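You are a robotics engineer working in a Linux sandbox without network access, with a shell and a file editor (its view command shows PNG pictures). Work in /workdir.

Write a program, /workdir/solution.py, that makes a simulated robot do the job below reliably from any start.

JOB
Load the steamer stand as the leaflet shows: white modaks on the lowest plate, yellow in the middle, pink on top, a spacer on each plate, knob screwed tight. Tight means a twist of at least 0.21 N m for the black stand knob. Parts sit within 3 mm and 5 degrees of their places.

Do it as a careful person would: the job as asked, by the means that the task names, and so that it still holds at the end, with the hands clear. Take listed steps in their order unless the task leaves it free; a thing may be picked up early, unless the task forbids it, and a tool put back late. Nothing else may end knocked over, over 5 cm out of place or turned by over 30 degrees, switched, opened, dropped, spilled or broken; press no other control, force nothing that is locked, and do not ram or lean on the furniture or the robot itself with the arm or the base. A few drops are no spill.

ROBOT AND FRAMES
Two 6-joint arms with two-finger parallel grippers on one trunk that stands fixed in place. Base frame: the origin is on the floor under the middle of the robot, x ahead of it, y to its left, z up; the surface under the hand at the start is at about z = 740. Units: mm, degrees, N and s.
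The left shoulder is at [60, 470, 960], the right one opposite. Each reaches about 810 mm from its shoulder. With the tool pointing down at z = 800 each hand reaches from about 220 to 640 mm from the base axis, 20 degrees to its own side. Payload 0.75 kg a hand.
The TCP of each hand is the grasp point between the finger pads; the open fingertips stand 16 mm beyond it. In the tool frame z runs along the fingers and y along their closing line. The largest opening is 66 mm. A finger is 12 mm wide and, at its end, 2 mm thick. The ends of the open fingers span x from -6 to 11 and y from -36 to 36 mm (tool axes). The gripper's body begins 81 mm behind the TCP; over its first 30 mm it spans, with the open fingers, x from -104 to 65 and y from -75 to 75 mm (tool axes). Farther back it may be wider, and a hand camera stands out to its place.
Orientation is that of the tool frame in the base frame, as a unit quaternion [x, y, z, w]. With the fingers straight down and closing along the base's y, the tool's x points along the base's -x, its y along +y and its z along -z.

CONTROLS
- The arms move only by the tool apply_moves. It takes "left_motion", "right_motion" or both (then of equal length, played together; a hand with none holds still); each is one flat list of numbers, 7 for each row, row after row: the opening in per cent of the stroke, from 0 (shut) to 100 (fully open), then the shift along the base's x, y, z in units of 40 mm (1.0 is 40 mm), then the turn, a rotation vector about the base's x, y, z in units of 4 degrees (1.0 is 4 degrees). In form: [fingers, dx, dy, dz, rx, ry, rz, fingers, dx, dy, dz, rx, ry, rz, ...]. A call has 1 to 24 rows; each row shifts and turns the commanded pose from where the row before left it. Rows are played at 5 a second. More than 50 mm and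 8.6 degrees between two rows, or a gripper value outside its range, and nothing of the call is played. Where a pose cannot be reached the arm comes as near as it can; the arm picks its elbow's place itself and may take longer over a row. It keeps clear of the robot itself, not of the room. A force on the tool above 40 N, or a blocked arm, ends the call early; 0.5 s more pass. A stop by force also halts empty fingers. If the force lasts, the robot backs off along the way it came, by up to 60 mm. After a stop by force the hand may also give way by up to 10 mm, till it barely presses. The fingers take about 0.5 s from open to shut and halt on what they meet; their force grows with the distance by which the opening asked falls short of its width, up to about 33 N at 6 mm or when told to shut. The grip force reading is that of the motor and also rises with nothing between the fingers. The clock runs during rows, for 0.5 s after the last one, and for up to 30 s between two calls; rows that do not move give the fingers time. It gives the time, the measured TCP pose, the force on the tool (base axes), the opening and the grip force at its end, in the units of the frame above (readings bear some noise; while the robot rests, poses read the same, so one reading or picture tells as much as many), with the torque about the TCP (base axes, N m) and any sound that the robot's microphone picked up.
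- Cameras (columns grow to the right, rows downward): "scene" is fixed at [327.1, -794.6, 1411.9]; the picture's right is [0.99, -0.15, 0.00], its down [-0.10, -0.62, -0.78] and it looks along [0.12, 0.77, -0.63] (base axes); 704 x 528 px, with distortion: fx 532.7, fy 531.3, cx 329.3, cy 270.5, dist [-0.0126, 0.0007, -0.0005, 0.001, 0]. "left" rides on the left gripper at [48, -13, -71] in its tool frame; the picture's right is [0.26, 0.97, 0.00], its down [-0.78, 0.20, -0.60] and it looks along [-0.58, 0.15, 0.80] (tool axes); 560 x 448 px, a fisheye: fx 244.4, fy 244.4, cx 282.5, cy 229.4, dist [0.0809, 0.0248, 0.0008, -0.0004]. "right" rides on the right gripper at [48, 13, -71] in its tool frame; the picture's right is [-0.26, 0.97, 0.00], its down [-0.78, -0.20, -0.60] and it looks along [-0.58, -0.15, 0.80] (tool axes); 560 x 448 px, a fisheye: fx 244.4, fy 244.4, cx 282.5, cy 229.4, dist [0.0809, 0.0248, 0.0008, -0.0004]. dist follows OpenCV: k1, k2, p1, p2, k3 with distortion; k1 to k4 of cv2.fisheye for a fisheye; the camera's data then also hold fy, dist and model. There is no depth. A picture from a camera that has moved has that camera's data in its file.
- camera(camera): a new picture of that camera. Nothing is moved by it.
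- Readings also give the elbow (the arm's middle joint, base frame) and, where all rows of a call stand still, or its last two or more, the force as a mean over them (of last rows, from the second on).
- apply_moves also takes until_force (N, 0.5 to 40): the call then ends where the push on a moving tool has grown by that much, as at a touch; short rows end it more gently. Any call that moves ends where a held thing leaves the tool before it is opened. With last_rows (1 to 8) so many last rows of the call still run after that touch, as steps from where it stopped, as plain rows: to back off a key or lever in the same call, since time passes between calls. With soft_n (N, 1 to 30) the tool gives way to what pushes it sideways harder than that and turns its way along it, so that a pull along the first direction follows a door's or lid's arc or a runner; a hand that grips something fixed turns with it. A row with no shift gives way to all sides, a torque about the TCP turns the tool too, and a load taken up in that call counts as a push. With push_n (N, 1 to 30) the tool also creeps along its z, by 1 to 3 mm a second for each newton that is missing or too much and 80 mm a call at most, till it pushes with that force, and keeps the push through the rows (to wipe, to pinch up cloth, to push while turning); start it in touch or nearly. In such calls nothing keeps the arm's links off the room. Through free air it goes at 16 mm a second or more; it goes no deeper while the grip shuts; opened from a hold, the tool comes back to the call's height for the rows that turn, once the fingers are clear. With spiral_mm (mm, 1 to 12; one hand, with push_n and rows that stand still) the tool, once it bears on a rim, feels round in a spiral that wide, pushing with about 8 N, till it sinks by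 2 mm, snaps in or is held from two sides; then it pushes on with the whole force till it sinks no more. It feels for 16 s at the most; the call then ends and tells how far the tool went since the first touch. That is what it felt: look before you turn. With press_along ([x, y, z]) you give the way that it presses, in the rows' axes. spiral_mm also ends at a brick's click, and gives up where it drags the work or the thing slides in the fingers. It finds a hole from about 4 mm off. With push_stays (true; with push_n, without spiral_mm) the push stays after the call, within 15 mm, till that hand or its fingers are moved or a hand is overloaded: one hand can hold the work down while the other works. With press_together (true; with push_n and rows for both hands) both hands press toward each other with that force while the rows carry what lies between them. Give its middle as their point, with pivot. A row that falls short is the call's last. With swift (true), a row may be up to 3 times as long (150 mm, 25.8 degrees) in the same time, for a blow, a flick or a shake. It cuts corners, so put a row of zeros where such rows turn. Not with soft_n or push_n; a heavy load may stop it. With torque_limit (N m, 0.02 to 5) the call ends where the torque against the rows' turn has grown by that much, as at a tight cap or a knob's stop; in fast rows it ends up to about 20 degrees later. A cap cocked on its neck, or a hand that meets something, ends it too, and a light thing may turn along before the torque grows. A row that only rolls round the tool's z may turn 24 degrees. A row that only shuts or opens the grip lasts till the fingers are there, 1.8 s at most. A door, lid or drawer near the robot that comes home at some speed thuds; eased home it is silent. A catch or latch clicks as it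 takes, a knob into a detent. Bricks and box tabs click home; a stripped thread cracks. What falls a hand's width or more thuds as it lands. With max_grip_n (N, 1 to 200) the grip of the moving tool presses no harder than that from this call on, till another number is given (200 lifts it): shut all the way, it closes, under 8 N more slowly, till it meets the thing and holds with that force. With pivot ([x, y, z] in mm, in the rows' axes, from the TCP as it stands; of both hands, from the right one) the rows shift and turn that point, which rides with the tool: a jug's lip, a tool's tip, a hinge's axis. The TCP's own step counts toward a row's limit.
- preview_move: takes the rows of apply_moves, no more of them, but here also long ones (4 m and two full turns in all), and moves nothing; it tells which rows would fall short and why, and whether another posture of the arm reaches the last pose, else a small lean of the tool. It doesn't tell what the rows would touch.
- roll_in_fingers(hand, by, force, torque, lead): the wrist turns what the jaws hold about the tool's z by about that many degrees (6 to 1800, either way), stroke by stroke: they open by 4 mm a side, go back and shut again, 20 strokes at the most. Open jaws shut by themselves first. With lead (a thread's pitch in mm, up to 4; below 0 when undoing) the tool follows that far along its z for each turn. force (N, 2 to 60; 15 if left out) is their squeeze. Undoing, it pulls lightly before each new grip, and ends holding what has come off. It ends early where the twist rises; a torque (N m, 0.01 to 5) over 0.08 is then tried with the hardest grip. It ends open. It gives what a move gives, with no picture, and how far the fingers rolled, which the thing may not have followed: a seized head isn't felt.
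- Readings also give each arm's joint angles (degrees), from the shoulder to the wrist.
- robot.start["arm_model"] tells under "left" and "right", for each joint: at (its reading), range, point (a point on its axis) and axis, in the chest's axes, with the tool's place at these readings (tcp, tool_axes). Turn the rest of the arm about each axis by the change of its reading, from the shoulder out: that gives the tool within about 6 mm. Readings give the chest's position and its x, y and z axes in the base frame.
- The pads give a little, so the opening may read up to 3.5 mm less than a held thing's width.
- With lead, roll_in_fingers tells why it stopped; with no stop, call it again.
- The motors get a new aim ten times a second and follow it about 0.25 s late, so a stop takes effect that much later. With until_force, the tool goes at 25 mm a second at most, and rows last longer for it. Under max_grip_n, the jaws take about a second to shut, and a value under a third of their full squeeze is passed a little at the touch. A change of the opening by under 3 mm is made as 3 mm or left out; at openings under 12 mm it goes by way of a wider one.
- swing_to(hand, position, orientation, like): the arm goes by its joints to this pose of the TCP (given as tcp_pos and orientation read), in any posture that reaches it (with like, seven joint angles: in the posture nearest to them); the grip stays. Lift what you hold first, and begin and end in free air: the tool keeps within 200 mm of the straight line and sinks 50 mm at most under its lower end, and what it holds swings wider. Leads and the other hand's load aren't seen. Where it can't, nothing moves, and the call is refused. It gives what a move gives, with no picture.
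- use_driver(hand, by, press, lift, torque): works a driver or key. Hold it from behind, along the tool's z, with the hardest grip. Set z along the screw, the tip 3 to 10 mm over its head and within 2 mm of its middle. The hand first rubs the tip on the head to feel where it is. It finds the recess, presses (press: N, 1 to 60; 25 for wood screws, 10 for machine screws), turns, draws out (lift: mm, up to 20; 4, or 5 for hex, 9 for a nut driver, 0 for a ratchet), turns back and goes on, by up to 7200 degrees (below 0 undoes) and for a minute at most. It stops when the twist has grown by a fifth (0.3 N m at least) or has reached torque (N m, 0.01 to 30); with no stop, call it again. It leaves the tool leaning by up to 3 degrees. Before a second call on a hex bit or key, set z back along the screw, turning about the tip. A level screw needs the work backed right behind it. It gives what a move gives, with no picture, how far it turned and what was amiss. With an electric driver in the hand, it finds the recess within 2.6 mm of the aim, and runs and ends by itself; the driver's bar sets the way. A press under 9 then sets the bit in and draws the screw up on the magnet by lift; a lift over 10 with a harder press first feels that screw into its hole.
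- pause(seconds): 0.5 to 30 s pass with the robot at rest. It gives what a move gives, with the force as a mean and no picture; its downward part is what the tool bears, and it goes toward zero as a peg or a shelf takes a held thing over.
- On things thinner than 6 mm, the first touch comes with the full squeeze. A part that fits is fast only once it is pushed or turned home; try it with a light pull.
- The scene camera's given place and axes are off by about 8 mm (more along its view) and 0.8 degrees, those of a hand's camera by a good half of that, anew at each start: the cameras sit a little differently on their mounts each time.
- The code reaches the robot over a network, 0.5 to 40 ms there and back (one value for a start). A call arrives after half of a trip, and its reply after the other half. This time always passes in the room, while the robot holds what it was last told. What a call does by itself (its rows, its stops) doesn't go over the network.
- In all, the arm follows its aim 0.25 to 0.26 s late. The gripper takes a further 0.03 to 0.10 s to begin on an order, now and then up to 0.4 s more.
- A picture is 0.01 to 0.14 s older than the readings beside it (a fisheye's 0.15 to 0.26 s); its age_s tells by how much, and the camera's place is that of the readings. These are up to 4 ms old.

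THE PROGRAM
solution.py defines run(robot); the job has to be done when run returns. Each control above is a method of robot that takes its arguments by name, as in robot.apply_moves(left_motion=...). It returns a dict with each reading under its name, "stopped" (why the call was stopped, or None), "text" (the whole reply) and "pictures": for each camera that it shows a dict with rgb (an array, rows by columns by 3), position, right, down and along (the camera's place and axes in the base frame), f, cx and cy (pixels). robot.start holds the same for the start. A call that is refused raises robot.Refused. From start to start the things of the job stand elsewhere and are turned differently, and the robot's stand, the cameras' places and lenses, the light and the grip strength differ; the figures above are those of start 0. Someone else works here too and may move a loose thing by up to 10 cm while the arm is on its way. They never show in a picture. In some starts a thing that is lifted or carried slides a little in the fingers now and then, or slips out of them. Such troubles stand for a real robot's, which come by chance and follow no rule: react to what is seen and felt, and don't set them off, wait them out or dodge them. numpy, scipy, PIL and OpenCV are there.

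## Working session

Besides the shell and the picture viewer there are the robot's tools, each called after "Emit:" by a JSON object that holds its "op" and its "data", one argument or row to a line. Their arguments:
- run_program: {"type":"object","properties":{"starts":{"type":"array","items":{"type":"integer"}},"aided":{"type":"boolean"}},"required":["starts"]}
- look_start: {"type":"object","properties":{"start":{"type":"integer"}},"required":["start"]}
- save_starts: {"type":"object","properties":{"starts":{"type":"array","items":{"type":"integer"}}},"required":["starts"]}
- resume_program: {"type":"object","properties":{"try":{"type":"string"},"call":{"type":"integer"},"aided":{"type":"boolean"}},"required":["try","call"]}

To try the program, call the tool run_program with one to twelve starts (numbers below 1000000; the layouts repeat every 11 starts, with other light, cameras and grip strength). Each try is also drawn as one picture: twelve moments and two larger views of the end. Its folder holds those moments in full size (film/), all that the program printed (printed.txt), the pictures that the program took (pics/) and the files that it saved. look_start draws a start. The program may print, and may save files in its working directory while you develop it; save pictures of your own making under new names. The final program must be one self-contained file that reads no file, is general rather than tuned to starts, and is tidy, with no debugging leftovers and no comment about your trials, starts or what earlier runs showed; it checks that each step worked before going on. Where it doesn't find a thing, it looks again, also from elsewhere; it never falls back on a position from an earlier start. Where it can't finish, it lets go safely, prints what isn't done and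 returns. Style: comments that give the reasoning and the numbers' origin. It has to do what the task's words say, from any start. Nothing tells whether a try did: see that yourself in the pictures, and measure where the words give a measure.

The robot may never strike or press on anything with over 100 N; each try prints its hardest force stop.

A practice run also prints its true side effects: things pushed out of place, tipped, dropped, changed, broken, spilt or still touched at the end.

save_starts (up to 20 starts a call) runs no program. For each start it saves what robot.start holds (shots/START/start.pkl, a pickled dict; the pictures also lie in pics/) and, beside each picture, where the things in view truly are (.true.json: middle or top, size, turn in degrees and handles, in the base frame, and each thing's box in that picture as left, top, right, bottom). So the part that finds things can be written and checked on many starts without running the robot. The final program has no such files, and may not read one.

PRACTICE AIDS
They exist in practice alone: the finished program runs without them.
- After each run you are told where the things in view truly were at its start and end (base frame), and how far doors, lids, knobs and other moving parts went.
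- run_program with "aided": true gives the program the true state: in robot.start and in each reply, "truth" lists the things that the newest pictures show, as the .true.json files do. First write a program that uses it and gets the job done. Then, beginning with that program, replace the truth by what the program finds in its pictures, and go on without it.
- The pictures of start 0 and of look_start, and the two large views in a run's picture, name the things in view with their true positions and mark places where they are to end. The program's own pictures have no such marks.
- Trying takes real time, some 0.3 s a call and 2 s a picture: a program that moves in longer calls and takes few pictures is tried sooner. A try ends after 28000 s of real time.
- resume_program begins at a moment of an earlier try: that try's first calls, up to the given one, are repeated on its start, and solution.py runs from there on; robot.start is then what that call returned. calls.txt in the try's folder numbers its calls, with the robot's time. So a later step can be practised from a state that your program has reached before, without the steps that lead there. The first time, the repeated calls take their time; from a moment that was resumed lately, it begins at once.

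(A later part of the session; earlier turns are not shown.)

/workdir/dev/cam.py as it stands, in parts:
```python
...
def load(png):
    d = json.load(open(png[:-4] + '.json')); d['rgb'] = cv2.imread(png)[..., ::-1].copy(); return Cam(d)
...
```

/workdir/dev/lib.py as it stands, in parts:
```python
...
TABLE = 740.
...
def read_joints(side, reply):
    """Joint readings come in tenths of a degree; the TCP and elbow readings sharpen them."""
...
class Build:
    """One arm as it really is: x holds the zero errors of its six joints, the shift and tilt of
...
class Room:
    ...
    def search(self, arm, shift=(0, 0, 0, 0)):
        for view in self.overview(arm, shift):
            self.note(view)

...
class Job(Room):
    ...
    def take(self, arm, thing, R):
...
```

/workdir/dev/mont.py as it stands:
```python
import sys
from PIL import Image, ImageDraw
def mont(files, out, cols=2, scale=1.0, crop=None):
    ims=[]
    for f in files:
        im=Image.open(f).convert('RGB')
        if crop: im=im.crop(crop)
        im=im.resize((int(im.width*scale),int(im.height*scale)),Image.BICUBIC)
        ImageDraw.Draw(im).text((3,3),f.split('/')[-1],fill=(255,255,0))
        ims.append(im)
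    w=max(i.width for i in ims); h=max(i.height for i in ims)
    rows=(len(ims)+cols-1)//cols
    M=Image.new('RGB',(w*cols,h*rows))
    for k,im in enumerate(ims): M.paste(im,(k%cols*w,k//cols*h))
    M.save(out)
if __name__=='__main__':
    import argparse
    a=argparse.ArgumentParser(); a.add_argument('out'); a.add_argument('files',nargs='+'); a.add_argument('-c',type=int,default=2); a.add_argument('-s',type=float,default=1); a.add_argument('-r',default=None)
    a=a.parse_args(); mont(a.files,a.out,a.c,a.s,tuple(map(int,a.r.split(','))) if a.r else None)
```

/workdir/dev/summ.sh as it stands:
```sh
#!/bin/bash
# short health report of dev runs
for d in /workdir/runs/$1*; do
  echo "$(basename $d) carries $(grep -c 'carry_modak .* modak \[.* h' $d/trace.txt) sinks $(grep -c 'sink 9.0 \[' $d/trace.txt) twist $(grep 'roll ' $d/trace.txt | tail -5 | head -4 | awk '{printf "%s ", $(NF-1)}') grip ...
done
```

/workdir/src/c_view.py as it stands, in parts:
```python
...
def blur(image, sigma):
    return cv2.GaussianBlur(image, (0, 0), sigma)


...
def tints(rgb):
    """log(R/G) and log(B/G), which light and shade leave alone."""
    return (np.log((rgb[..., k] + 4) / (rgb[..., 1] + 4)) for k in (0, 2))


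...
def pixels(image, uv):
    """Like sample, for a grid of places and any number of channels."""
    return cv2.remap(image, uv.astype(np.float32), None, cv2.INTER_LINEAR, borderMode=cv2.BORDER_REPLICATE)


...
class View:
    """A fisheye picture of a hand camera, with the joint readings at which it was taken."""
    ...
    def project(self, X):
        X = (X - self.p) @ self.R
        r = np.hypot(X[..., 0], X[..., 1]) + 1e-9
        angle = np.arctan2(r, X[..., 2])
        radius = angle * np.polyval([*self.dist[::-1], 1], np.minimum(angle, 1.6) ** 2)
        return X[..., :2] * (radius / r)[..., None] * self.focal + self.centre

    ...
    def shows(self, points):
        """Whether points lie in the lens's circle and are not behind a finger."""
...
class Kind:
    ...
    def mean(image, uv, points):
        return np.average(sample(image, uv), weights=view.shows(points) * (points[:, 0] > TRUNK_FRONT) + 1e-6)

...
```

```bash
cd /workdir && dev/summ.sh 034; grep -n -A14 "TROUBLE" runs/034_start58/trace.txt | cut -c1-220 | head -40; sed -n '/lead += .7/,/def put_on_rod/p' src/g_job.py
```

```text
034_start52 carries 39 sinks 7 twist 0.42 0.41 0.49 0.53  grip 23.4 knob 7.4 -0.1  worst 2.0 nofit 0 !! 0
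034_start57 carries 42 sinks 7 twist 0.38 0.43 0.51 0.50  grip 33.0 knob 8.3 1.3  worst 2.5 nofit 1 !! 0
034_start58 carries 36 sinks 7 twist 0.40 0.43 0.47 0.51  grip 33.3 knob 8.2 0.6  worst 1.7 nofit 0 !! 1
034_start59 carries 39 sinks 7 twist 0.37 0.44 0.48 0.48  grip 26.0 knob 6.7 -0.9  worst 2.8 nofit 0 !! 0
034_start60 carries 36 sinks 7 twist 0.34 0.40 0.52 0.49  grip 30.0 knob 5.9 -1.2  worst 2.0 nofit 1 !! 0
034_start61 carries 36 sinks 7 twist 0.35 0.43 0.44 0.46  grip 19.9 knob 6.5 -0.9  worst 1.9 nofit 0 !! 0
141:[280 612s] TROUBLE the left arm was stopped: stopped in row 5 (left hand): the held thing left the tool; the commanded pose is now the measured one
142-[281 612s] recover
143-[282 613s]    shut 0.0 25.8 q [ -2.  40.  88. -75.  45. 110.]
144-[287 623s] search left
145-[297 643s] thread plate 
146-[297 643s] locate_rod h-90 t52
147-[299 648s]    rod -0.90 at -12
148-[301 651s]    rod -0.26 at 8
149-[303 654s]    rod 0.07 at 24
150-[303 654s]  -> locate_rod [316.  -18.8 740. ]
151-[303 654s] take left plate [622.2 361.  740. ] h28 t52
152-[307 663s]    sight<take plate [622.2 361.  740.1] lean 0.1 d [ 0.  -0.1  0.1 -0.1 -0.1 -0. ] holes 18 
153-[309 668s]    settle True 1 [ 0.8  0.1  0.6  0.2 -0.3  0. ]
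154-[310 668s]    sight<take plate [622.3 360.9 740. ] lean 0.1 d [ 0.  -0.1 -0.2  0.   0.   0.1] holes 13 
155-[311 671s]    shut 21.1 32.6 q [ -23.   48.   92.   84.   37. -124.]
            lead += .7 * (goal - stand.p)
            arm.line(*pose(goal + lead), 8, free=False)
        arm.payload = 0.
        arm.line(*pose(stand.p), 5, free=False)
        arm.fingers(66)
        arm.line(pose(stand.p, 50)[0] + 50 * UP)
        self.park(arm)

    def count(self, kind):
        return sum(thing.kind is kind for thing in self.loaded)

    def seat(self):
        """The height at which the next part comes to rest on the rod."""
        return BOSS_TOP + sum(thing.kind.height for thing in self.loaded if thing.kind not in MODAKS)

    def sight_rod(self, view):
        """A point in line with the rod, or None. Above the last spacer too little of the rod shows to
        pick it out of the background, so that spacer leads the way."""
        p, seat = self.all(STAND)[0].p, self.seat()
        if seat < ROD_TOP - 20:
            return sight_post(view, p, ROD_RADIUS, max(seat + 4, ROD_TOP - 80), ROD_TOP - 1.5)
        p = sight_post(view, p, SPACER.radius, seat - 30, seat - 2)
        return p if p is None else sight_post(view, p, ROD_RADIUS, seat + 6, ROD_TOP, 1.2)

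    def rod_views(self, R):
        """Places to both sides of the rod for the left hand, turned as for threading."""
        ahead, top = unit(at_height(R[:, 2], 0)), at_height(self.all(STAND)[0].p, ROD_TOP + 35)
        return [top + side * np.cross(UP, ahead) - back * ahead
                for side, back in ((35, 10), (0, 10), (-35, 10), (-20, 30), (20, 30))]

    def locate_rod(self, R):
        """Where the rod stands. Three lines of sight that fan out have to meet; after further views
        they may miss each other by a little more."""
        arm, stand, lines = self.left, self.all(STAND)[0], []
        for place, allowed in zip(self.rod_views(R), (0, 0, .6, .6, .9)):
            self.go(arm, place, R, 15)
            view = arm.look()
            p = self.sight_rod(view)
            if p is not None:
                normal = np.cross(UP, unit(at_height(p - view.p, 0)))
                lines.append([*normal[:2], normal @ p])
            for n in range(len(lines), 2, -1):
                for some in map(np.array, itertools.combinations(lines, n)):
                    crossing, _, _, fan = np.linalg.lstsq(some[:, :2], some[:, 2], rcond=None)
                    if fan[1] > .25 and np.abs(some @ [*crossing, -1]).max() < allowed:
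                        stand.p = at_height(crossing, TABLE)
                        return stand.p
        raise Trouble('the rod is not where it was')

    def enter(self, arm, rod, R):
        """Sets the held part on the rod's tip. Pictures tell distances worst along the line of sight,
        so further tries shift along it. Only what has begun to sink is pushed hard: on the tip's
        flat a part skids off, or tips over in the fingers and so merely seems to sink."""
        entered = KNOB_REST + 3.5 if arm.held.kind is KNOB else ROD_TOP - 14
        self.check_hold(arm)
        for shift in -.5, -2.2, 1.3, -3.8, 3, -.5, -2.2, 1.3:
            aim = at_height(rod, ROD_TOP + 3.5) + shift * unit(at_height(R[:, 2], 0))
            arm.line(*self.holding(arm, aim + .5 * UP, R), 8)
            arm.settle(*self.holding(arm, aim, R), (.5, 1.5, .8, 3), arm.hold[0], 10)
            arm.sink(9)
            for depth, wiggle, begun in (9, .6, np.inf), (14, .6, ROD_TOP - 4), (24, 1.5, ROD_TOP - 4):
                if entered < self.carried(arm)[2] < begun:
                    arm.sink(depth, wiggle)
            if self.carried(arm)[2] < entered:
                self.check_hold(arm)
                if self.carried(arm)[2] < entered + 1 and norm((self.carried(arm) - rod)[:2]) < 7:
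                    return
            arm.sink(self.carried(arm)[2] - ROD_TOP - 15)
            self.check_hold(arm)
        raise Trouble(f'the {arm.held.kind.name} does not go on the rod')

    def put_on_rod(self, kind):
```

```bash
cd /workdir && sed -n 128,141p runs/034_start58/trace.txt | cut -c1-220; grep "placed" runs/034_start57/trace.txt runs/034_start59/trace.txt | cut -d' ' -f3- | tr '\n' ';'; echo; grep -h "NO FIT" runs/034*/trace.txt; grep -l "TROUBLE" runs/0[23]*/trace.txt | wc -l; grep -h TROUBLE runs/02[6-9]*/trace.txt runs/03*/trace.txt | sed 's/.*TROUBLE //' | cut -c1-90 | sed 's/row [0-9]*/row/' | sort | uniq -c | sort -rn
```

```text
[262 578s] thread plate 
[262 578s] locate_rod h-90 t52
[264 583s]    rod -0.51 at -11
[266 586s]    rod -0.48 at 8
[268 589s]    rod -0.61 at 25
[268 589s]  -> locate_rod [316.6 -20.3 740. ]
[268 589s] take left plate [627.  383.7 740. ] h-55 t52
[272 597s]    sight<take plate [627.2 384.7 740.4] lean 0.1 d [ 0.3  0.9  0.4 -0.1 -0.   0. ] holes 18 
[275 604s]    settle True 2 [-0.5  0.4  0.3  0.2  0.1 -0.2]
[276 604s]    sight<take plate [627.3 384.9 740.4] lean 0.2 d [ 0.1  0.3  0.1  0.1 -0.2  0.4] holes 13 
[277 606s]    shut 20.8 33.7 q [  6.  51.  86. -83.  44. 123.]
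[279 609s]    check_hold<take plate [625.9 384.9 784.3] lean 0.3 d [ 0.2 -0.   0.  -0.1 -0.2 -0.8] holes 17 hold [17.1  0.1 14.9] 
[280 612s]   !! apply_moves ['stopped in row 5 (left hand): the held thing left the tool; the commanded pose is now the measured one']
[280 612s] TROUBLE the left arm was stopped: stopped in row 5 (left hand): the held thing left the tool; the commanded pose is now the measured one
 -> placed [-2.3 -1.   0. ] True ; -> placed [-0.7 -2.1  0. ] True ; -> placed [-0.6 -1.   0.2] True ; -> placed [0.3 0.6 0. ] True ; -> placed [ 0.  -0.4  0.3] True ; -> placed [-0.4 -0.7  0.1] True ; -> placed [-0.9 -0.1  0. ] True ; -> placed [ 1.2  0.2 -0.1] True ; -> placed [-1.1 -0.2 -0. ] True ; -> placed [-0.2 -0.7  0.2] True ; -> placed [ 0.  -0.5 -0. ] True ; -> placed [ 0.3 -0.   0.1] True ; -> placed [0.6 0.3 0.1] True ; -> placed [ 1.4 -1.   0.2] True ; -> placed [-0.  -1.5 -0.1] True ; -> placed [-0.1  0.5  0.2] True ; -> placed [-1.4  0.6  0.2] True ; -> placed [-0.5  0.   0.1] True ; -> placed [ 0.2 -0.8 -0.3] True ; -> placed [-1.4 -0.1 -0.1] True ; -> placed [0.7 2.7 0.1] True ; -> placed [ 0.5 -0.7  0.1] True ; -> placed [0.9 1.1 0.1] True ; -> placed [-0.2 -0.3 -0. ] True ; -> placed [0.1 0.1 0.1] True ; -> placed [ 0.7 -1.   0.2] True ; -> placed [-0.3  0.9  0.2] True ;
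[417 873s]    see_plate<carry_modak plate NO FIT [322.4 -31.7 822. ] 
[383 810s]    see_plate<carry_modak plate NO FIT [314.7 -50.5 821. ] 
45
     12 the white modak is not where it was
     11 the rod is not where it was
     11 no plate is within reach
      9 the right arm cannot reach [593.  29. 802.]
      9 the plate is not where it was
      9 no stand is in sight
      9 no knob is in sight
      8 the spacer is not where it was
      6 the left arm was stopped: stopped in row (left hand): the held thing left the tool; the 
      5 the left arm cannot reach [346. -44. 975.]
      5 the knob has left the fingers
      3 the white modak is not in the fingers as it should be
      3 the spacer is not in the fingers as it should be
      3 the plate is not in the fingers as it should be
      3 the fingers did not shut on the knob
      2 the yellow modak is not where it was
      2 the hand does not get to the knob
      1 the stand is not where it was
      1 the stand is not in its place
      1 the spacer does not go on the rod
      1 the pink modak is not where it was
      1 the left arm was stopped: stopped in row (left hand): the held thing left the tool; the
      1 the knob does not sit on the rod
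```

```bash
cd /workdir && for f in $(grep -l "left the tool\|not in the fingers\|left the fingers" runs/0[123]*/trace.txt); do python3 - "$f" <<'E'
import sys,re
L=open(sys.argv[1]).read().split('\n'); take=shut=None; n=0
for l in L:
    if '] take ' in l: take=l; n+=1
    if ' shut ' in l: shut=l
    if 'TROUBLE' in l and re.search('left the tool|not in the fingers|left the fingers',l):
        print(sys.argv[1].split('/')[1],'take#',n,' '.join(take.split()[2:6]) if take else '', '| shut',shut.split(']')[0] if shut else '','|',l[:95])
E
done
```

```text
014_start1 take# 5 take right white modak | shut [243 523s | [245 526s] TROUBLE the white modak is not in the fingers as it should be
014_start5 take# 3 take right white modak | shut [162 355s | [164 357s] TROUBLE the white modak is not in the fingers as it should be
014_start5 take# 4 take right white modak | shut [194 412s | [201 426s] TROUBLE the white modak is not in the fingers as it should be
014_start5 take# 6 take right white modak | shut [254 526s | [256 529s] TROUBLE the white modak is not in the fingers as it should be
014_start5 take# 7 take right white modak | shut [284 580s | [286 582s] TROUBLE the white modak is not in the fingers as it should be
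014_start5 take# 8 take right white modak | shut [312 630s | [314 633s] TROUBLE the white modak is not in the fingers as it should be
017_start0 take# 1 take right white modak | shut [150 348s | [151 349s] TROUBLE the right arm was stopped: stopped in row 1 (right hand): the held thing lef
017_start0 take# 2 take right white modak | shut [178 402s | [179 403s] TROUBLE the right arm was stopped: stopped in row 1 (right hand): the held thing lef
018_start0 take# 1 take right white modak | shut [155 353s | [156 355s] TROUBLE the right arm was stopped: stopped in row 4 (right hand): the held thing lef
018_start0 take# 2 take right white modak | shut [193 418s | [194 420s] TROUBLE the right arm was stopped: stopped in row 4 (right hand): the held thing lef
018_start0 take# 5 take right white modak | shut [305 602s | [306 604s] TROUBLE the right arm was stopped: stopped in row 2 (right hand): the held thing lef
020_start0 take# 3 take right white modak | shut [193 426s | [195 428s] TROUBLE the white modak is not in the fingers as it should be
020_start0 take# 11 take right yellow modak | shut [402 842s | [409 857s] TROUBLE the yellow modak is not in the fingers as it should be
020_start0 take# 12 take right yellow modak | shut [435 912s | [442 927s] TROUBLE the yellow modak is not in the fingers as it should be
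020_start0 take# 13 take right yellow modak | shut [468 982s | [475 997s] TROUBLE the yellow modak is not in the fingers as it should be
021_start0 take# 15 take right yellow modak | shut [464 990s | [471 1005s] TROUBLE the yellow modak is not in the fingers as it should be
021_start1 take# 2 take left plate [477.8 | shut [113 280s | [116 286s] TROUBLE the left arm was stopped: stopped in row 6 (left hand): the held thing left 
021_start7 take# 14 take left plate [690.2 | shut [485 1033s | [486 1035s] TROUBLE the left arm was stopped: stopped in row 8 (left hand): the held thing left
025_start2 take# 8 take left plate [762.7 | shut [261 630s | [266 642s] TROUBLE the plate is not in the fingers as it should be
025_start7 take# 1 take left plate [425.9 | shut [85 227s | [86 230s] TROUBLE the left arm was stopped: stopped in row 7 (left hand): the held thing left t
025_start7 take# 15 take left plate [778.2 | shut [462 1106s | [463 1109s] TROUBLE the left arm was stopped: stopped in row 7 (left hand): the held thing left
025_start7 take# 18 take right pink modak | shut [558 1321s | [564 1332s] TROUBLE the pink modak is not in the fingers as it should be
025_start7 take# 19 take right pink modak | shut [591 1394s | [597 1405s] TROUBLE the pink modak is not in the fingers as it should be
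025_start7 take# 20 take right pink modak | shut [623 1466s | [629 1478s] TROUBLE the pink modak is not in the fingers as it should be
025_start7 take# 21 take right pink modak | shut [657 1540s | [663 1552s] TROUBLE the pink modak is not in the fingers as it should be
025_start7 take# 22 take right pink modak | shut [689 1614s | [695 1625s] TROUBLE the pink modak is not in the fingers as it should be
025_start7 take# 23 take right pink modak | shut [722 1687s | [728 1699s] TROUBLE the pink modak is not in the fingers as it should be
025_start7 take# 24 take right pink modak | shut [757 1763s | [763 1776s] TROUBLE the pink modak is not in the fingers as it should be
025_start7 take# 25 take right pink modak | shut [790 1839s | [796 1852s] TROUBLE the pink modak is not in the fingers as it should be
026_start10 take# 13 take left plate [678.6 | shut [379 820s | [380 823s] TROUBLE the left arm was stopped: stopped in row 11 (left hand): the held thing left
027_start13 take# 16 take left plate [692.6 | shut [498 1072s | [512 1107s] TROUBLE the plate is not in the fingers as it should be
027_start17 take# 10 take left spacer [381.6 | shut [326 717s | [327 719s] TROUBLE the left arm was stopped: stopped in row 7 (left hand): the held thing left 
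027_start18 take# 1 take left plate [426.7 | shut [129 325s | [130 327s] TROUBLE the left arm was stopped: stopped in row 7 (left hand): the held thing left 
029_start18 take# 1 take left plate [424.7 | shut [91 243s | [102 272s] TROUBLE the plate is not in the fingers as it should be
029_start26 take# 2 take left plate [420.3 | shut [110 281s | [111 283s] TROUBLE the left arm was stopped: stopped in row 6 (left hand): the held thing left 
029_start27 take# 1 take left plate [513. | shut [82 212s | [83 214s] TROUBLE the left arm was stopped: stopped in row 7 (left hand): the held thing left t
029_start28 take# 21 take left knob [495.5 | shut [824 1645s | [851 1680s] TROUBLE the knob has left the fingers
029_start28 take# 21 take left knob [495.5 | shut [875 1725s | [886 1738s] TROUBLE the knob has left the fingers
029_start28 take# 21 take left knob [495.5 | shut [911 1785s | [921 1798s] TROUBLE the knob has left the fingers
029_start28 take# 21 take left knob [495.5 | shut [946 1846s | [954 1855s] TROUBLE the knob has left the fingers
029_start28 take# 21 take left knob [495.5 | shut [979 1903s | [992 1917s] TROUBLE the knob has left the fingers
030_start33 take# 14 take left plate [675.2 | shut [424 876s | [425 878s] TROUBLE the left arm was stopped: stopped in row 8 (left hand): the held thing left 
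031_start39 take# 10 take right white modak | shut [300 649s | [302 652s] TROUBLE the white modak is not in the fingers as it should be
031_start39 take# 11 take right white modak | shut [330 708s | [332 710s] TROUBLE the white modak is not in the fingers as it should be
031_start39 take# 14 take right white modak | shut [406 854s | [408 856s] TROUBLE the white modak is not in the fingers as it should be
031_start40 take# 8 take left spacer [608.2 | shut [289 630s | [291 632s] TROUBLE the spacer is not in the fingers as it should be
031_start40 take# 15 take left spacer [342.6 | shut [500 1037s | [502 1040s] TROUBLE the spacer is not in the fingers as it should be
031_start42 take# 2 take left plate [466.1 | shut [122 294s | [126 302s] TROUBLE the plate is not in the fingers as it should be
032_start47 take# 3 take left spacer [274.8 | shut [145 346s | [147 349s] TROUBLE the spacer is not in the fingers as it should be
034_start58 take# 8 take left plate [627. | shut [277 606s | [280 612s] TROUBLE the left arm was stopped: stopped in row 5 (left hand): the held thing left 
```

```bash
cd /workdir && for f in $(grep -l "is not where it was" runs/02[5-9]*/trace.txt runs/03*/trace.txt); do python3 - "$f" <<'E'
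import sys,re
L=open(sys.argv[1]).read().split('\n'); take=None; n=0
for i,l in enumerate(L):
    if '] take ' in l or 'draw_in' in l or 'bring_stand' in l: take=l
    if 'TROUBLE' in l and 'not where' in l and n<2:
        n+=1
        nxt=next((m for m in L[i:] if '] take ' in m or 'draw_in' in m or 'bring_stand' in m),'')
        print(sys.argv[1].split('/')[1],l[l.index('TROUBLE')+8:][:30],'|',(take or '').split('] ',1)[-1][:52],'->',nxt.split('] ',1)[-1][:52])
E
done; grep -A8 "TROUBLE" runs/027_start17/trace.txt | cut -c1-150 | head -24
```

```text
025_start1 the spacer is not where it was | take left spacer [467.4 219.9 740. ] h15 t52 -> take left spacer [395.7 192.1 740. ] h-145 t52
025_start4 the plate is not where it was | take right white modak [ 696.9 -313.2  745. ] h0 t30 -> take right white modak [ 696.  -312.1  745. ] h6 t30
025_start4 the plate is not where it was | take right white modak [ 696.  -312.1  745. ] h6 t30 -> take right white modak [ 697.8 -311.7  745. ] h6 t30
025_start5 the rod is not where it was |    sight<bring_stand stand [301.8  -0.1 742.7] lean  -> take left plate [512.5 246.1 740. ] h46 t52
025_start7 the plate is not where it was | take left plate [741.4 469.9 740. ] h-17 t52 -> take left plate [778.2 422.8 740. ] h-17 t52
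026_start1 the rod is not where it was | take right white modak [ 656.4 -386.   745. ] h-12 t -> take left plate [663.9 368.3 740. ] h-43 t52
026_start1 the rod is not where it was | take right pink modak [ 512.4 -314.6  745. ] h18 t10 -> take left knob [512.2 389.  740. ] h35 t52
026_start8 the rod is not where it was | take right pink modak [ 431.9 -441.8  745. ] h6 t10 -> take left knob [442.6 230.  740. ] h-95 t52
026_start8 the rod is not where it was | take right pink modak [ 431.9 -441.8  745. ] h6 t10 -> take left knob [442.6 230.  740. ] h-95 t52
027_start13 the white modak is not where i | take right white modak [ 667.3 -366.5  745. ] h-6 t3 -> take right white modak [ 654. -338.  745.] h48 t30
027_start13 the plate is not where it was | take right yellow modak [360.7  -2.4 826. ] h138 t40 -> take right yellow modak [ 666.5 -439.2  745. ] h-18 
027_start15 the white modak is not where i | take right white modak [ 697.2 -313.8  745. ] h0 t30 -> take right white modak [ 481.  -242.8  745. ] h30 t1
027_start18 the rod is not where it was |    sight<bring_stand stand [533.8  37.  741.4] lean  -> bring_stand
028_start18 the stand is not where it was |    sight<bring_stand stand NO FIT [534.9  37.5 740.  -> bring_stand
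028_start22 the yellow modak is not where  | take right yellow modak [ 506.5 -320.4  745. ] h12 t -> take right yellow modak [ 573.1 -314.5  745. ] h18 t
028_start27 the plate is not where it was | take left plate [712.1 293.1 740. ] h-40 t52 -> take left plate [736.2 230.  740. ] h-42 t52
028_start28 the rod is not where it was |    sight<bring_stand stand [ 650.7 -124.4  741. ] le -> bring_stand
029_start23 the spacer is not where it was | take left spacer [466.4 219.1 740. ] h15 t52 -> take left spacer [460.6 121.3 740. ] h-65 t52
030_start33 the spacer is not where it was | take left spacer [364.3 286.2 740. ] h-125 t52 -> take left spacer [364.6 285.6 740. ] h-125 t52
030_start33 the spacer is not where it was | take left spacer [364.6 285.6 740. ] h-125 t52 -> take left spacer [364.3 285.7 740. ] h-125 t52
030_start35 the white modak is not where i | take right white modak [ 666.8 -367.7  745. ] h-18 t -> take right white modak [ 666.4 -367.6  745. ] h-18 t
030_start36 the white modak is not where i | take right white modak [ 663.7 -293.8  745. ] h12 t3 -> take right white modak [ 627.7 -256.4  745. ] h18 t2
030_start37 the yellow modak is not where  | take right yellow modak [ 700.7 -384.6  745. ] h-6 t -> take right yellow modak [ 627.  -242.3  745. ] h-6 t
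030_start38 the rod is not where it was |    sight<bring_stand stand [453.1  36.9 741. ] lean  -> bring_stand
031_start39 the white modak is not where i | take right white modak [ 694.7 -350.8  745. ] h-12 t -> take right white modak [ 697.7 -349.1  745. ] h-12 t
031_start39 the white modak is not where i | take right white modak [ 697.7 -349.1  745. ] h-12 t -> take right white modak [ 697.3 -348.8  745. ] h-12 t
031_start40 the spacer is not where it was | take left spacer [342.6 480.  740. ] h95 t44 -> take left spacer [342.6 480.9 740. ] h95 t44
031_start40 the pink modak is not where it | take right pink modak [ 436.4 -148.6  745. ] h42 t10 -> take right pink modak [ 514.9 -204.7  745. ] h90 t10
031_start42 the plate is not where it was | take left plate [466.2 123.3 740. ] h-81 t52 -> bring_stand
031_start42 the plate is not where it was | take left plate [465.2 119.2 740. ] h-81 t52 -> bring_stand
031_start43 the white modak is not where i | take right white modak [ 462.3 -219.4  745. ] h36 t0 -> take right white modak [ 482.7 -242.6  745. ] h54 t0
032_start47 the plate is not where it was | take left plate [436.2 103.3 740. ] h-83 t44 -> bring_stand
[327 719s] TROUBLE the left arm was stopped: stopped in row 7 (left hand): the held thing left the tool; the commanded pose is now the measured one
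[328 719s] recover
[329 720s]    shut 0.0 20.4 q [ -54.   53.   71.   36.  104. -143.]
[334 732s] search left
[343 750s] thread spacer 
[343 750s] locate_rod h-85 t52
[345 756s]    rod -0.05 at -7
[347 758s]    rod -0.04 at 13
[349 761s]    rod 0.20 at 31
--
[467 996s] TROUBLE no plate is within reach
[468 996s] recover
[468 996s] search left
[477 1014s] search right
[486 1034s] thread plate 
[486 1034s] TROUBLE no plate is within reach
[487 1034s] recover
[487 1034s] search left
[496 1052s] search right
[505 1071s] thread plate 
[505 1071s] TROUBLE no plate is within reach
[506 1071s] recover
[506 1071s] search left
[515 1090s] search right
```

Emit:
{"op": "save_starts", "data": {
  "starts": [100,101,102,103,104,105,106,107,108,109,110,111,112,113,114,115,116,117,118,119]
}}

```text
shots/100: start.pkl, pics/000_scene.true.json, pics/000_right.true.json, pics/000_left.true.json
shots/101: start.pkl, pics/000_scene.true.json, pics/000_right.true.json, pics/000_left.true.json
shots/102: start.pkl, pics/000_scene.true.json, pics/000_right.true.json, pics/000_left.true.json
shots/103: start.pkl, pics/000_scene.true.json, pics/000_right.true.json, pics/000_left.true.json
shots/104: start.pkl, pics/000_scene.true.json, pics/000_right.true.json, pics/000_left.true.json
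shots/105: start.pkl, pics/000_scene.true.json, pics/000_right.true.json, pics/000_left.true.json
shots/106: start.pkl, pics/000_scene.true.json, pics/000_right.true.json, pics/000_left.true.json
shots/107: start.pkl, pics/000_scene.true.json, pics/000_right.true.json, pics/000_left.true.json
shots/108: start.pkl, pics/000_scene.true.json, pics/000_right.true.json, pics/000_left.true.json
shots/109: start.pkl, pics/000_scene.true.json, pics/000_right.true.json, pics/000_left.true.json
shots/110: start.pkl, pics/000_scene.true.json, pics/000_right.true.json, pics/000_left.true.json
shots/111: start.pkl, pics/000_scene.true.json, pics/000_right.true.json, pics/000_left.true.json
shots/112: start.pkl, pics/000_scene.true.json, pics/000_right.true.json, pics/000_left.true.json
shots/113: start.pkl, pics/000_scene.true.json, pics/000_right.true.json, pics/000_left.true.json
shots/114: start.pkl, pics/000_scene.true.json, pics/000_right.true.json, pics/000_left.true.json
shots/115: start.pkl, pics/000_scene.true.json, pics/000_right.true.json, pics/000_left.true.json
shots/116: start.pkl, pics/000_scene.true.json, pics/000_right.true.json, pics/000_left.true.json
shots/117: start.pkl, pics/000_scene.true.json, pics/000_right.true.json, pics/000_left.true.json
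shots/118: start.pkl, pics/000_scene.true.json, pics/000_right.true.json, pics/000_left.true.json
shots/119: start.pkl, pics/000_scene.true.json, pics/000_right.true.json, pics/000_left.true.json
```

Emit:
{"op": "save_starts", "data": {
  "starts": [120,121,122,123,124,125,126,127,128,129,130,131,132,133,134,135,136,137,138,139]
}}

```text
shots/120: start.pkl, pics/000_scene.true.json, pics/000_right.true.json, pics/000_left.true.json
shots/121: start.pkl, pics/000_scene.true.json, pics/000_right.true.json, pics/000_left.true.json
shots/122: start.pkl, pics/000_scene.true.json, pics/000_right.true.json, pics/000_left.true.json
shots/123: start.pkl, pics/000_scene.true.json, pics/000_right.true.json, pics/000_left.true.json
shots/124: start.pkl, pics/000_scene.true.json, pics/000_right.true.json, pics/000_left.true.json
shots/125: start.pkl, pics/000_scene.true.json, pics/000_right.true.json, pics/000_left.true.json
shots/126: start.pkl, pics/000_scene.true.json, pics/000_right.true.json, pics/000_left.true.json
shots/127: start.pkl, pics/000_scene.true.json, pics/000_right.true.json, pics/000_left.true.json
shots/128: start.pkl, pics/000_scene.true.json, pics/000_right.true.json, pics/000_left.true.json
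shots/129: start.pkl, pics/000_scene.true.json, pics/000_right.true.json, pics/000_left.true.json
shots/130: start.pkl, pics/000_scene.true.json, pics/000_right.true.json, pics/000_left.true.json
shots/131: start.pkl, pics/000_scene.true.json, pics/000_right.true.json, pics/000_left.true.json
shots/132: start.pkl, pics/000_scene.true.json, pics/000_right.true.json, pics/000_left.true.json
shots/133: start.pkl, pics/000_scene.true.json, pics/000_right.true.json, pics/000_left.true.json
shots/134: start.pkl, pics/000_scene.true.json, pics/000_right.true.json, pics/000_left.true.json
shots/135: start.pkl, pics/000_scene.true.json, pics/000_right.true.json, pics/000_left.true.json
shots/136: start.pkl, pics/000_scene.true.json, pics/000_right.true.json, pics/000_left.true.json
shots/137: start.pkl, pics/000_scene.true.json, pics/000_right.true.json, pics/000_left.true.json
shots/138: start.pkl, pics/000_scene.true.json, pics/000_right.true.json, pics/000_left.true.json
shots/139: start.pkl, pics/000_scene.true.json, pics/000_right.true.json, pics/000_left.true.json
```

Emit:
{"op": "save_starts", "data": {
  "starts": [140,141,142,143,144,145,146,147,148,149,150,151,152,153,154,155,156,157,158,159]
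}}

```text
shots/140: start.pkl, pics/000_scene.true.json, pics/000_right.true.json, pics/000_left.true.json
shots/141: start.pkl, pics/000_scene.true.json, pics/000_right.true.json, pics/000_left.true.json
shots/142: start.pkl, pics/000_scene.true.json, pics/000_right.true.json, pics/000_left.true.json
shots/143: start.pkl, pics/000_scene.true.json, pics/000_right.true.json, pics/000_left.true.json
shots/144: start.pkl, pics/000_scene.true.json, pics/000_right.true.json, pics/000_left.true.json
shots/145: start.pkl, pics/000_scene.true.json, pics/000_right.true.json, pics/000_left.true.json
shots/146: start.pkl, pics/000_scene.true.json, pics/000_right.true.json, pics/000_left.true.json
shots/147: start.pkl, pics/000_scene.true.json, pics/000_right.true.json, pics/000_left.true.json
shots/148: start.pkl, pics/000_scene.true.json, pics/000_right.true.json, pics/000_left.true.json
shots/149: start.pkl, pics/000_scene.true.json, pics/000_right.true.json, pics/000_left.true.json
shots/150: start.pkl, pics/000_scene.true.json, pics/000_right.true.json, pics/000_left.true.json
shots/151: start.pkl, pics/000_scene.true.json, pics/000_right.true.json, pics/000_left.true.json
shots/152: start.pkl, pics/000_scene.true.json, pics/000_right.true.json, pics/000_left.true.json
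shots/153: start.pkl, pics/000_scene.true.json, pics/000_right.true.json, pics/000_left.true.json
shots/154: start.pkl, pics/000_scene.true.json, pics/000_right.true.json, pics/000_left.true.json
shots/155: start.pkl, pics/000_scene.true.json, pics/000_right.true.json, pics/000_left.true.json
shots/156: start.pkl, pics/000_scene.true.json, pics/000_right.true.json, pics/000_left.true.json
shots/157: start.pkl, pics/000_scene.true.json, pics/000_right.true.json, pics/000_left.true.json
shots/158: start.pkl, pics/000_scene.true.json, pics/000_right.true.json, pics/000_left.true.json
shots/159: start.pkl, pics/000_scene.true.json, pics/000_right.true.json, pics/000_left.true.json
```

Emit:
{"op": "save_starts", "data": {
  "starts": [160,161,162,163,164,165,166,167,168,169,170,171,172,173,174,175,176,177,178,179]
}}

```text
shots/160: start.pkl, pics/000_scene.true.json, pics/000_right.true.json, pics/000_left.true.json
shots/161: start.pkl, pics/000_scene.true.json, pics/000_right.true.json, pics/000_left.true.json
shots/162: start.pkl, pics/000_scene.true.json, pics/000_right.true.json, pics/000_left.true.json
shots/163: start.pkl, pics/000_scene.true.json, pics/000_right.true.json, pics/000_left.true.json
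shots/164: start.pkl, pics/000_scene.true.json, pics/000_right.true.json, pics/000_left.true.json
shots/165: start.pkl, pics/000_scene.true.json, pics/000_right.true.json, pics/000_left.true.json
shots/166: start.pkl, pics/000_scene.true.json, pics/000_right.true.json, pics/000_left.true.json
shots/167: start.pkl, pics/000_scene.true.json, pics/000_right.true.json, pics/000_left.true.json
shots/168: start.pkl, pics/000_scene.true.json, pics/000_right.true.json, pics/000_left.true.json
shots/169: start.pkl, pics/000_scene.true.json, pics/000_right.true.json, pics/000_left.true.json
shots/170: start.pkl, pics/000_scene.true.json, pics/000_right.true.json, pics/000_left.true.json
shots/171: start.pkl, pics/000_scene.true.json, pics/000_right.true.json, pics/000_left.true.json
shots/172: start.pkl, pics/000_scene.true.json, pics/000_right.true.json, pics/000_left.true.json
shots/173: start.pkl, pics/000_scene.true.json, pics/000_right.true.json, pics/000_left.true.json
shots/174: start.pkl, pics/000_scene.true.json, pics/000_right.true.json, pics/000_left.true.json
shots/175: start.pkl, pics/000_scene.true.json, pics/000_right.true.json, pics/000_left.true.json
shots/176: start.pkl, pics/000_scene.true.json, pics/000_right.true.json, pics/000_left.true.json
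shots/177: start.pkl, pics/000_scene.true.json, pics/000_right.true.json, pics/000_left.true.json
shots/178: start.pkl, pics/000_scene.true.json, pics/000_right.true.json, pics/000_left.true.json
shots/179: start.pkl, pics/000_scene.true.json, pics/000_right.true.json, pics/000_left.true.json
```

Emit:
{"op": "save_starts", "data": {
  "starts": [180,181,182,183,184,185,186,187,188,189,190,191,192,193,194,195,196,197,198,199]
}}

```text
shots/180: start.pkl, pics/000_scene.true.json, pics/000_right.true.json, pics/000_left.true.json
shots/181: start.pkl, pics/000_scene.true.json, pics/000_right.true.json, pics/000_left.true.json
shots/182: start.pkl, pics/000_scene.true.json, pics/000_right.true.json, pics/000_left.true.json
shots/183: start.pkl, pics/000_scene.true.json, pics/000_right.true.json, pics/000_left.true.json
shots/184: start.pkl, pics/000_scene.true.json, pics/000_right.true.json, pics/000_left.true.json
shots/185: start.pkl, pics/000_scene.true.json, pics/000_right.true.json, pics/000_left.true.json
shots/186: start.pkl, pics/000_scene.true.json, pics/000_right.true.json, pics/000_left.true.json
shots/187: start.pkl, pics/000_scene.true.json, pics/000_right.true.json, pics/000_left.true.json
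shots/188: start.pkl, pics/000_scene.true.json, pics/000_right.true.json, pics/000_left.true.json
shots/189: start.pkl, pics/000_scene.true.json, pics/000_right.true.json, pics/000_left.true.json
shots/190: start.pkl, pics/000_scene.true.json, pics/000_right.true.json, pics/000_left.true.json
shots/191: start.pkl, pics/000_scene.true.json, pics/000_right.true.json, pics/000_left.true.json
shots/192: start.pkl, pics/000_scene.true.json, pics/000_right.true.json, pics/000_left.true.json
shots/193: start.pkl, pics/000_scene.true.json, pics/000_right.true.json, pics/000_left.true.json
shots/194: start.pkl, pics/000_scene.true.json, pics/000_right.true.json, pics/000_left.true.json
shots/195: start.pkl, pics/000_scene.true.json, pics/000_right.true.json, pics/000_left.true.json
shots/196: start.pkl, pics/000_scene.true.json, pics/000_right.true.json, pics/000_left.true.json
shots/197: start.pkl, pics/000_scene.true.json, pics/000_right.true.json, pics/000_left.true.json
shots/198: start.pkl, pics/000_scene.true.json, pics/000_right.true.json, pics/000_left.true.json
shots/199: start.pkl, pics/000_scene.true.json, pics/000_right.true.json, pics/000_left.true.json
```

```bash
cd /workdir && cat > dev/u4.py <<'E'
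import sys; sys.path.insert(0,'/workdir/dev')
from util import *
def stats(n,s,start):
    b=Build(s,start); v=View(start['pictures'][s],b,read_joints(s,start),66)
    P=np.array([[x,y,TABLE] for x in range(240,700,8) for y in range(-520,560,8)]); P=P[v.shows(P)]
    uv=v.project(P)[None]; rgb=pixels(blur(v.rgb,1.5),uv)[0]; red,blue=tints(rgb); t=blue-red>np.percentile(blue-red,80)-.08
    c=np.median(rgb[t],0); hf=v.gray-blur(v.gray,2.5); noise=1.48*np.median(np.abs(hf[uv[0,t,1].astype(int),uv[0,t,0].astype(int)]))/c[2]*150
    g=v.gray/c[2]*150; a=np.hypot(*np.gradient(blur(g,.5))); w=np.hypot(*np.gradient(blur(g,2.5))); m=(w>np.percentile(w,97))
    sharp=np.percentile(a[m],85)/np.percentile(w[m],85)
    L=rgb[t][:,2]
    return [c[2],np.log(c[0]/c[2])+.31,np.log(c[1]**2/c[0]/c[2])-.07,noise,sharp,np.percentile(L,95)/np.percentile(L,5),(v.rgb.min(2)>250).mean()*100]
A={}
for n in list(range(11))+list(range(100,200)):
    st=pickle.load(open(f'/workdir/shots/{n}/start.pkl','rb'))
    for s in 'left','right': A[n,s[0]]=stats(n,s,st)
K=list(A); X=np.array(list(A.values()))
for i,name in enumerate('level warm green noise sharp range sat'.split()):
    o=np.argsort(X[:,i]); print(name,np.percentile(X[:,i],[5,50,95]),'low',[f'{K[j][0]}{K[j][1]}:{X[j,i]:.2f}' for j in o[:4]],'high',[f'{K[j][0]}{K[j][1]}:{X[j,i]:.2f}' for j in o[::-1][:4]])
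pickle.dump(A,open('/workdir/dev/camstats.pkl','wb'))
E
python3 dev/u4.py
```

```text
level [127.19 152.57 187.47] low ['6l:94.53', '9r:111.77', '166l:112.45', '142l:116.57'] high ['129l:254.40', '156r:221.87', '133r:210.81', '139r:205.90']
warm [-0.11 -0.01  0.11] low ['181l:-0.18', '165r:-0.18', '183r:-0.15', '191l:-0.13'] high ['129l:0.22', '149r:0.20', '101r:0.19', '152r:0.16']
green [-0.03  0.01  0.06] low ['101r:-0.09', '115l:-0.06', '149r:-0.06', '191r:-0.05'] high ['197r:0.10', '154l:0.09', '143r:0.07', '0l:0.07']
noise [1.09 1.6  2.59] low ['129l:0.87', '149l:0.88', '126r:0.93', '157l:0.95'] high ['140l:2.78', '194l:2.73', '120r:2.72', '125l:2.71']
sharp [2.05 2.51 3.02] low ['115l:1.88', '144l:1.90', '149l:1.93', '184r:1.93'] high ['1r:3.21', '143l:3.18', '186r:3.12', '181r:3.11']
range [1.2  1.33 1.45] low ['126r:1.11', '181r:1.12', '192r:1.14', '104r:1.14'] high ['171l:1.61', '120r:1.54', '162l:1.51', '138l:1.50']
sat [0.   0.   0.23] low ['0l:0.00', '1l:0.00', '1r:0.00', '2l:0.00'] high ['129l:33.55', '156r:3.15', '151l:1.21', '198l:1.15']
```

```bash
cd /workdir/shots && python3 ../dev/mont.py /workdir/v/m.png -c 4 -s .6 129/pics/000_left.png 129/pics/000_right.png 156/pics/000_right.png 166/pics/000_left.png 115/pics/000_left.png 149/pics/000_right.png 101/pics/000_right.png 120/pics/000_right.png
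```

```text
(no output)
```

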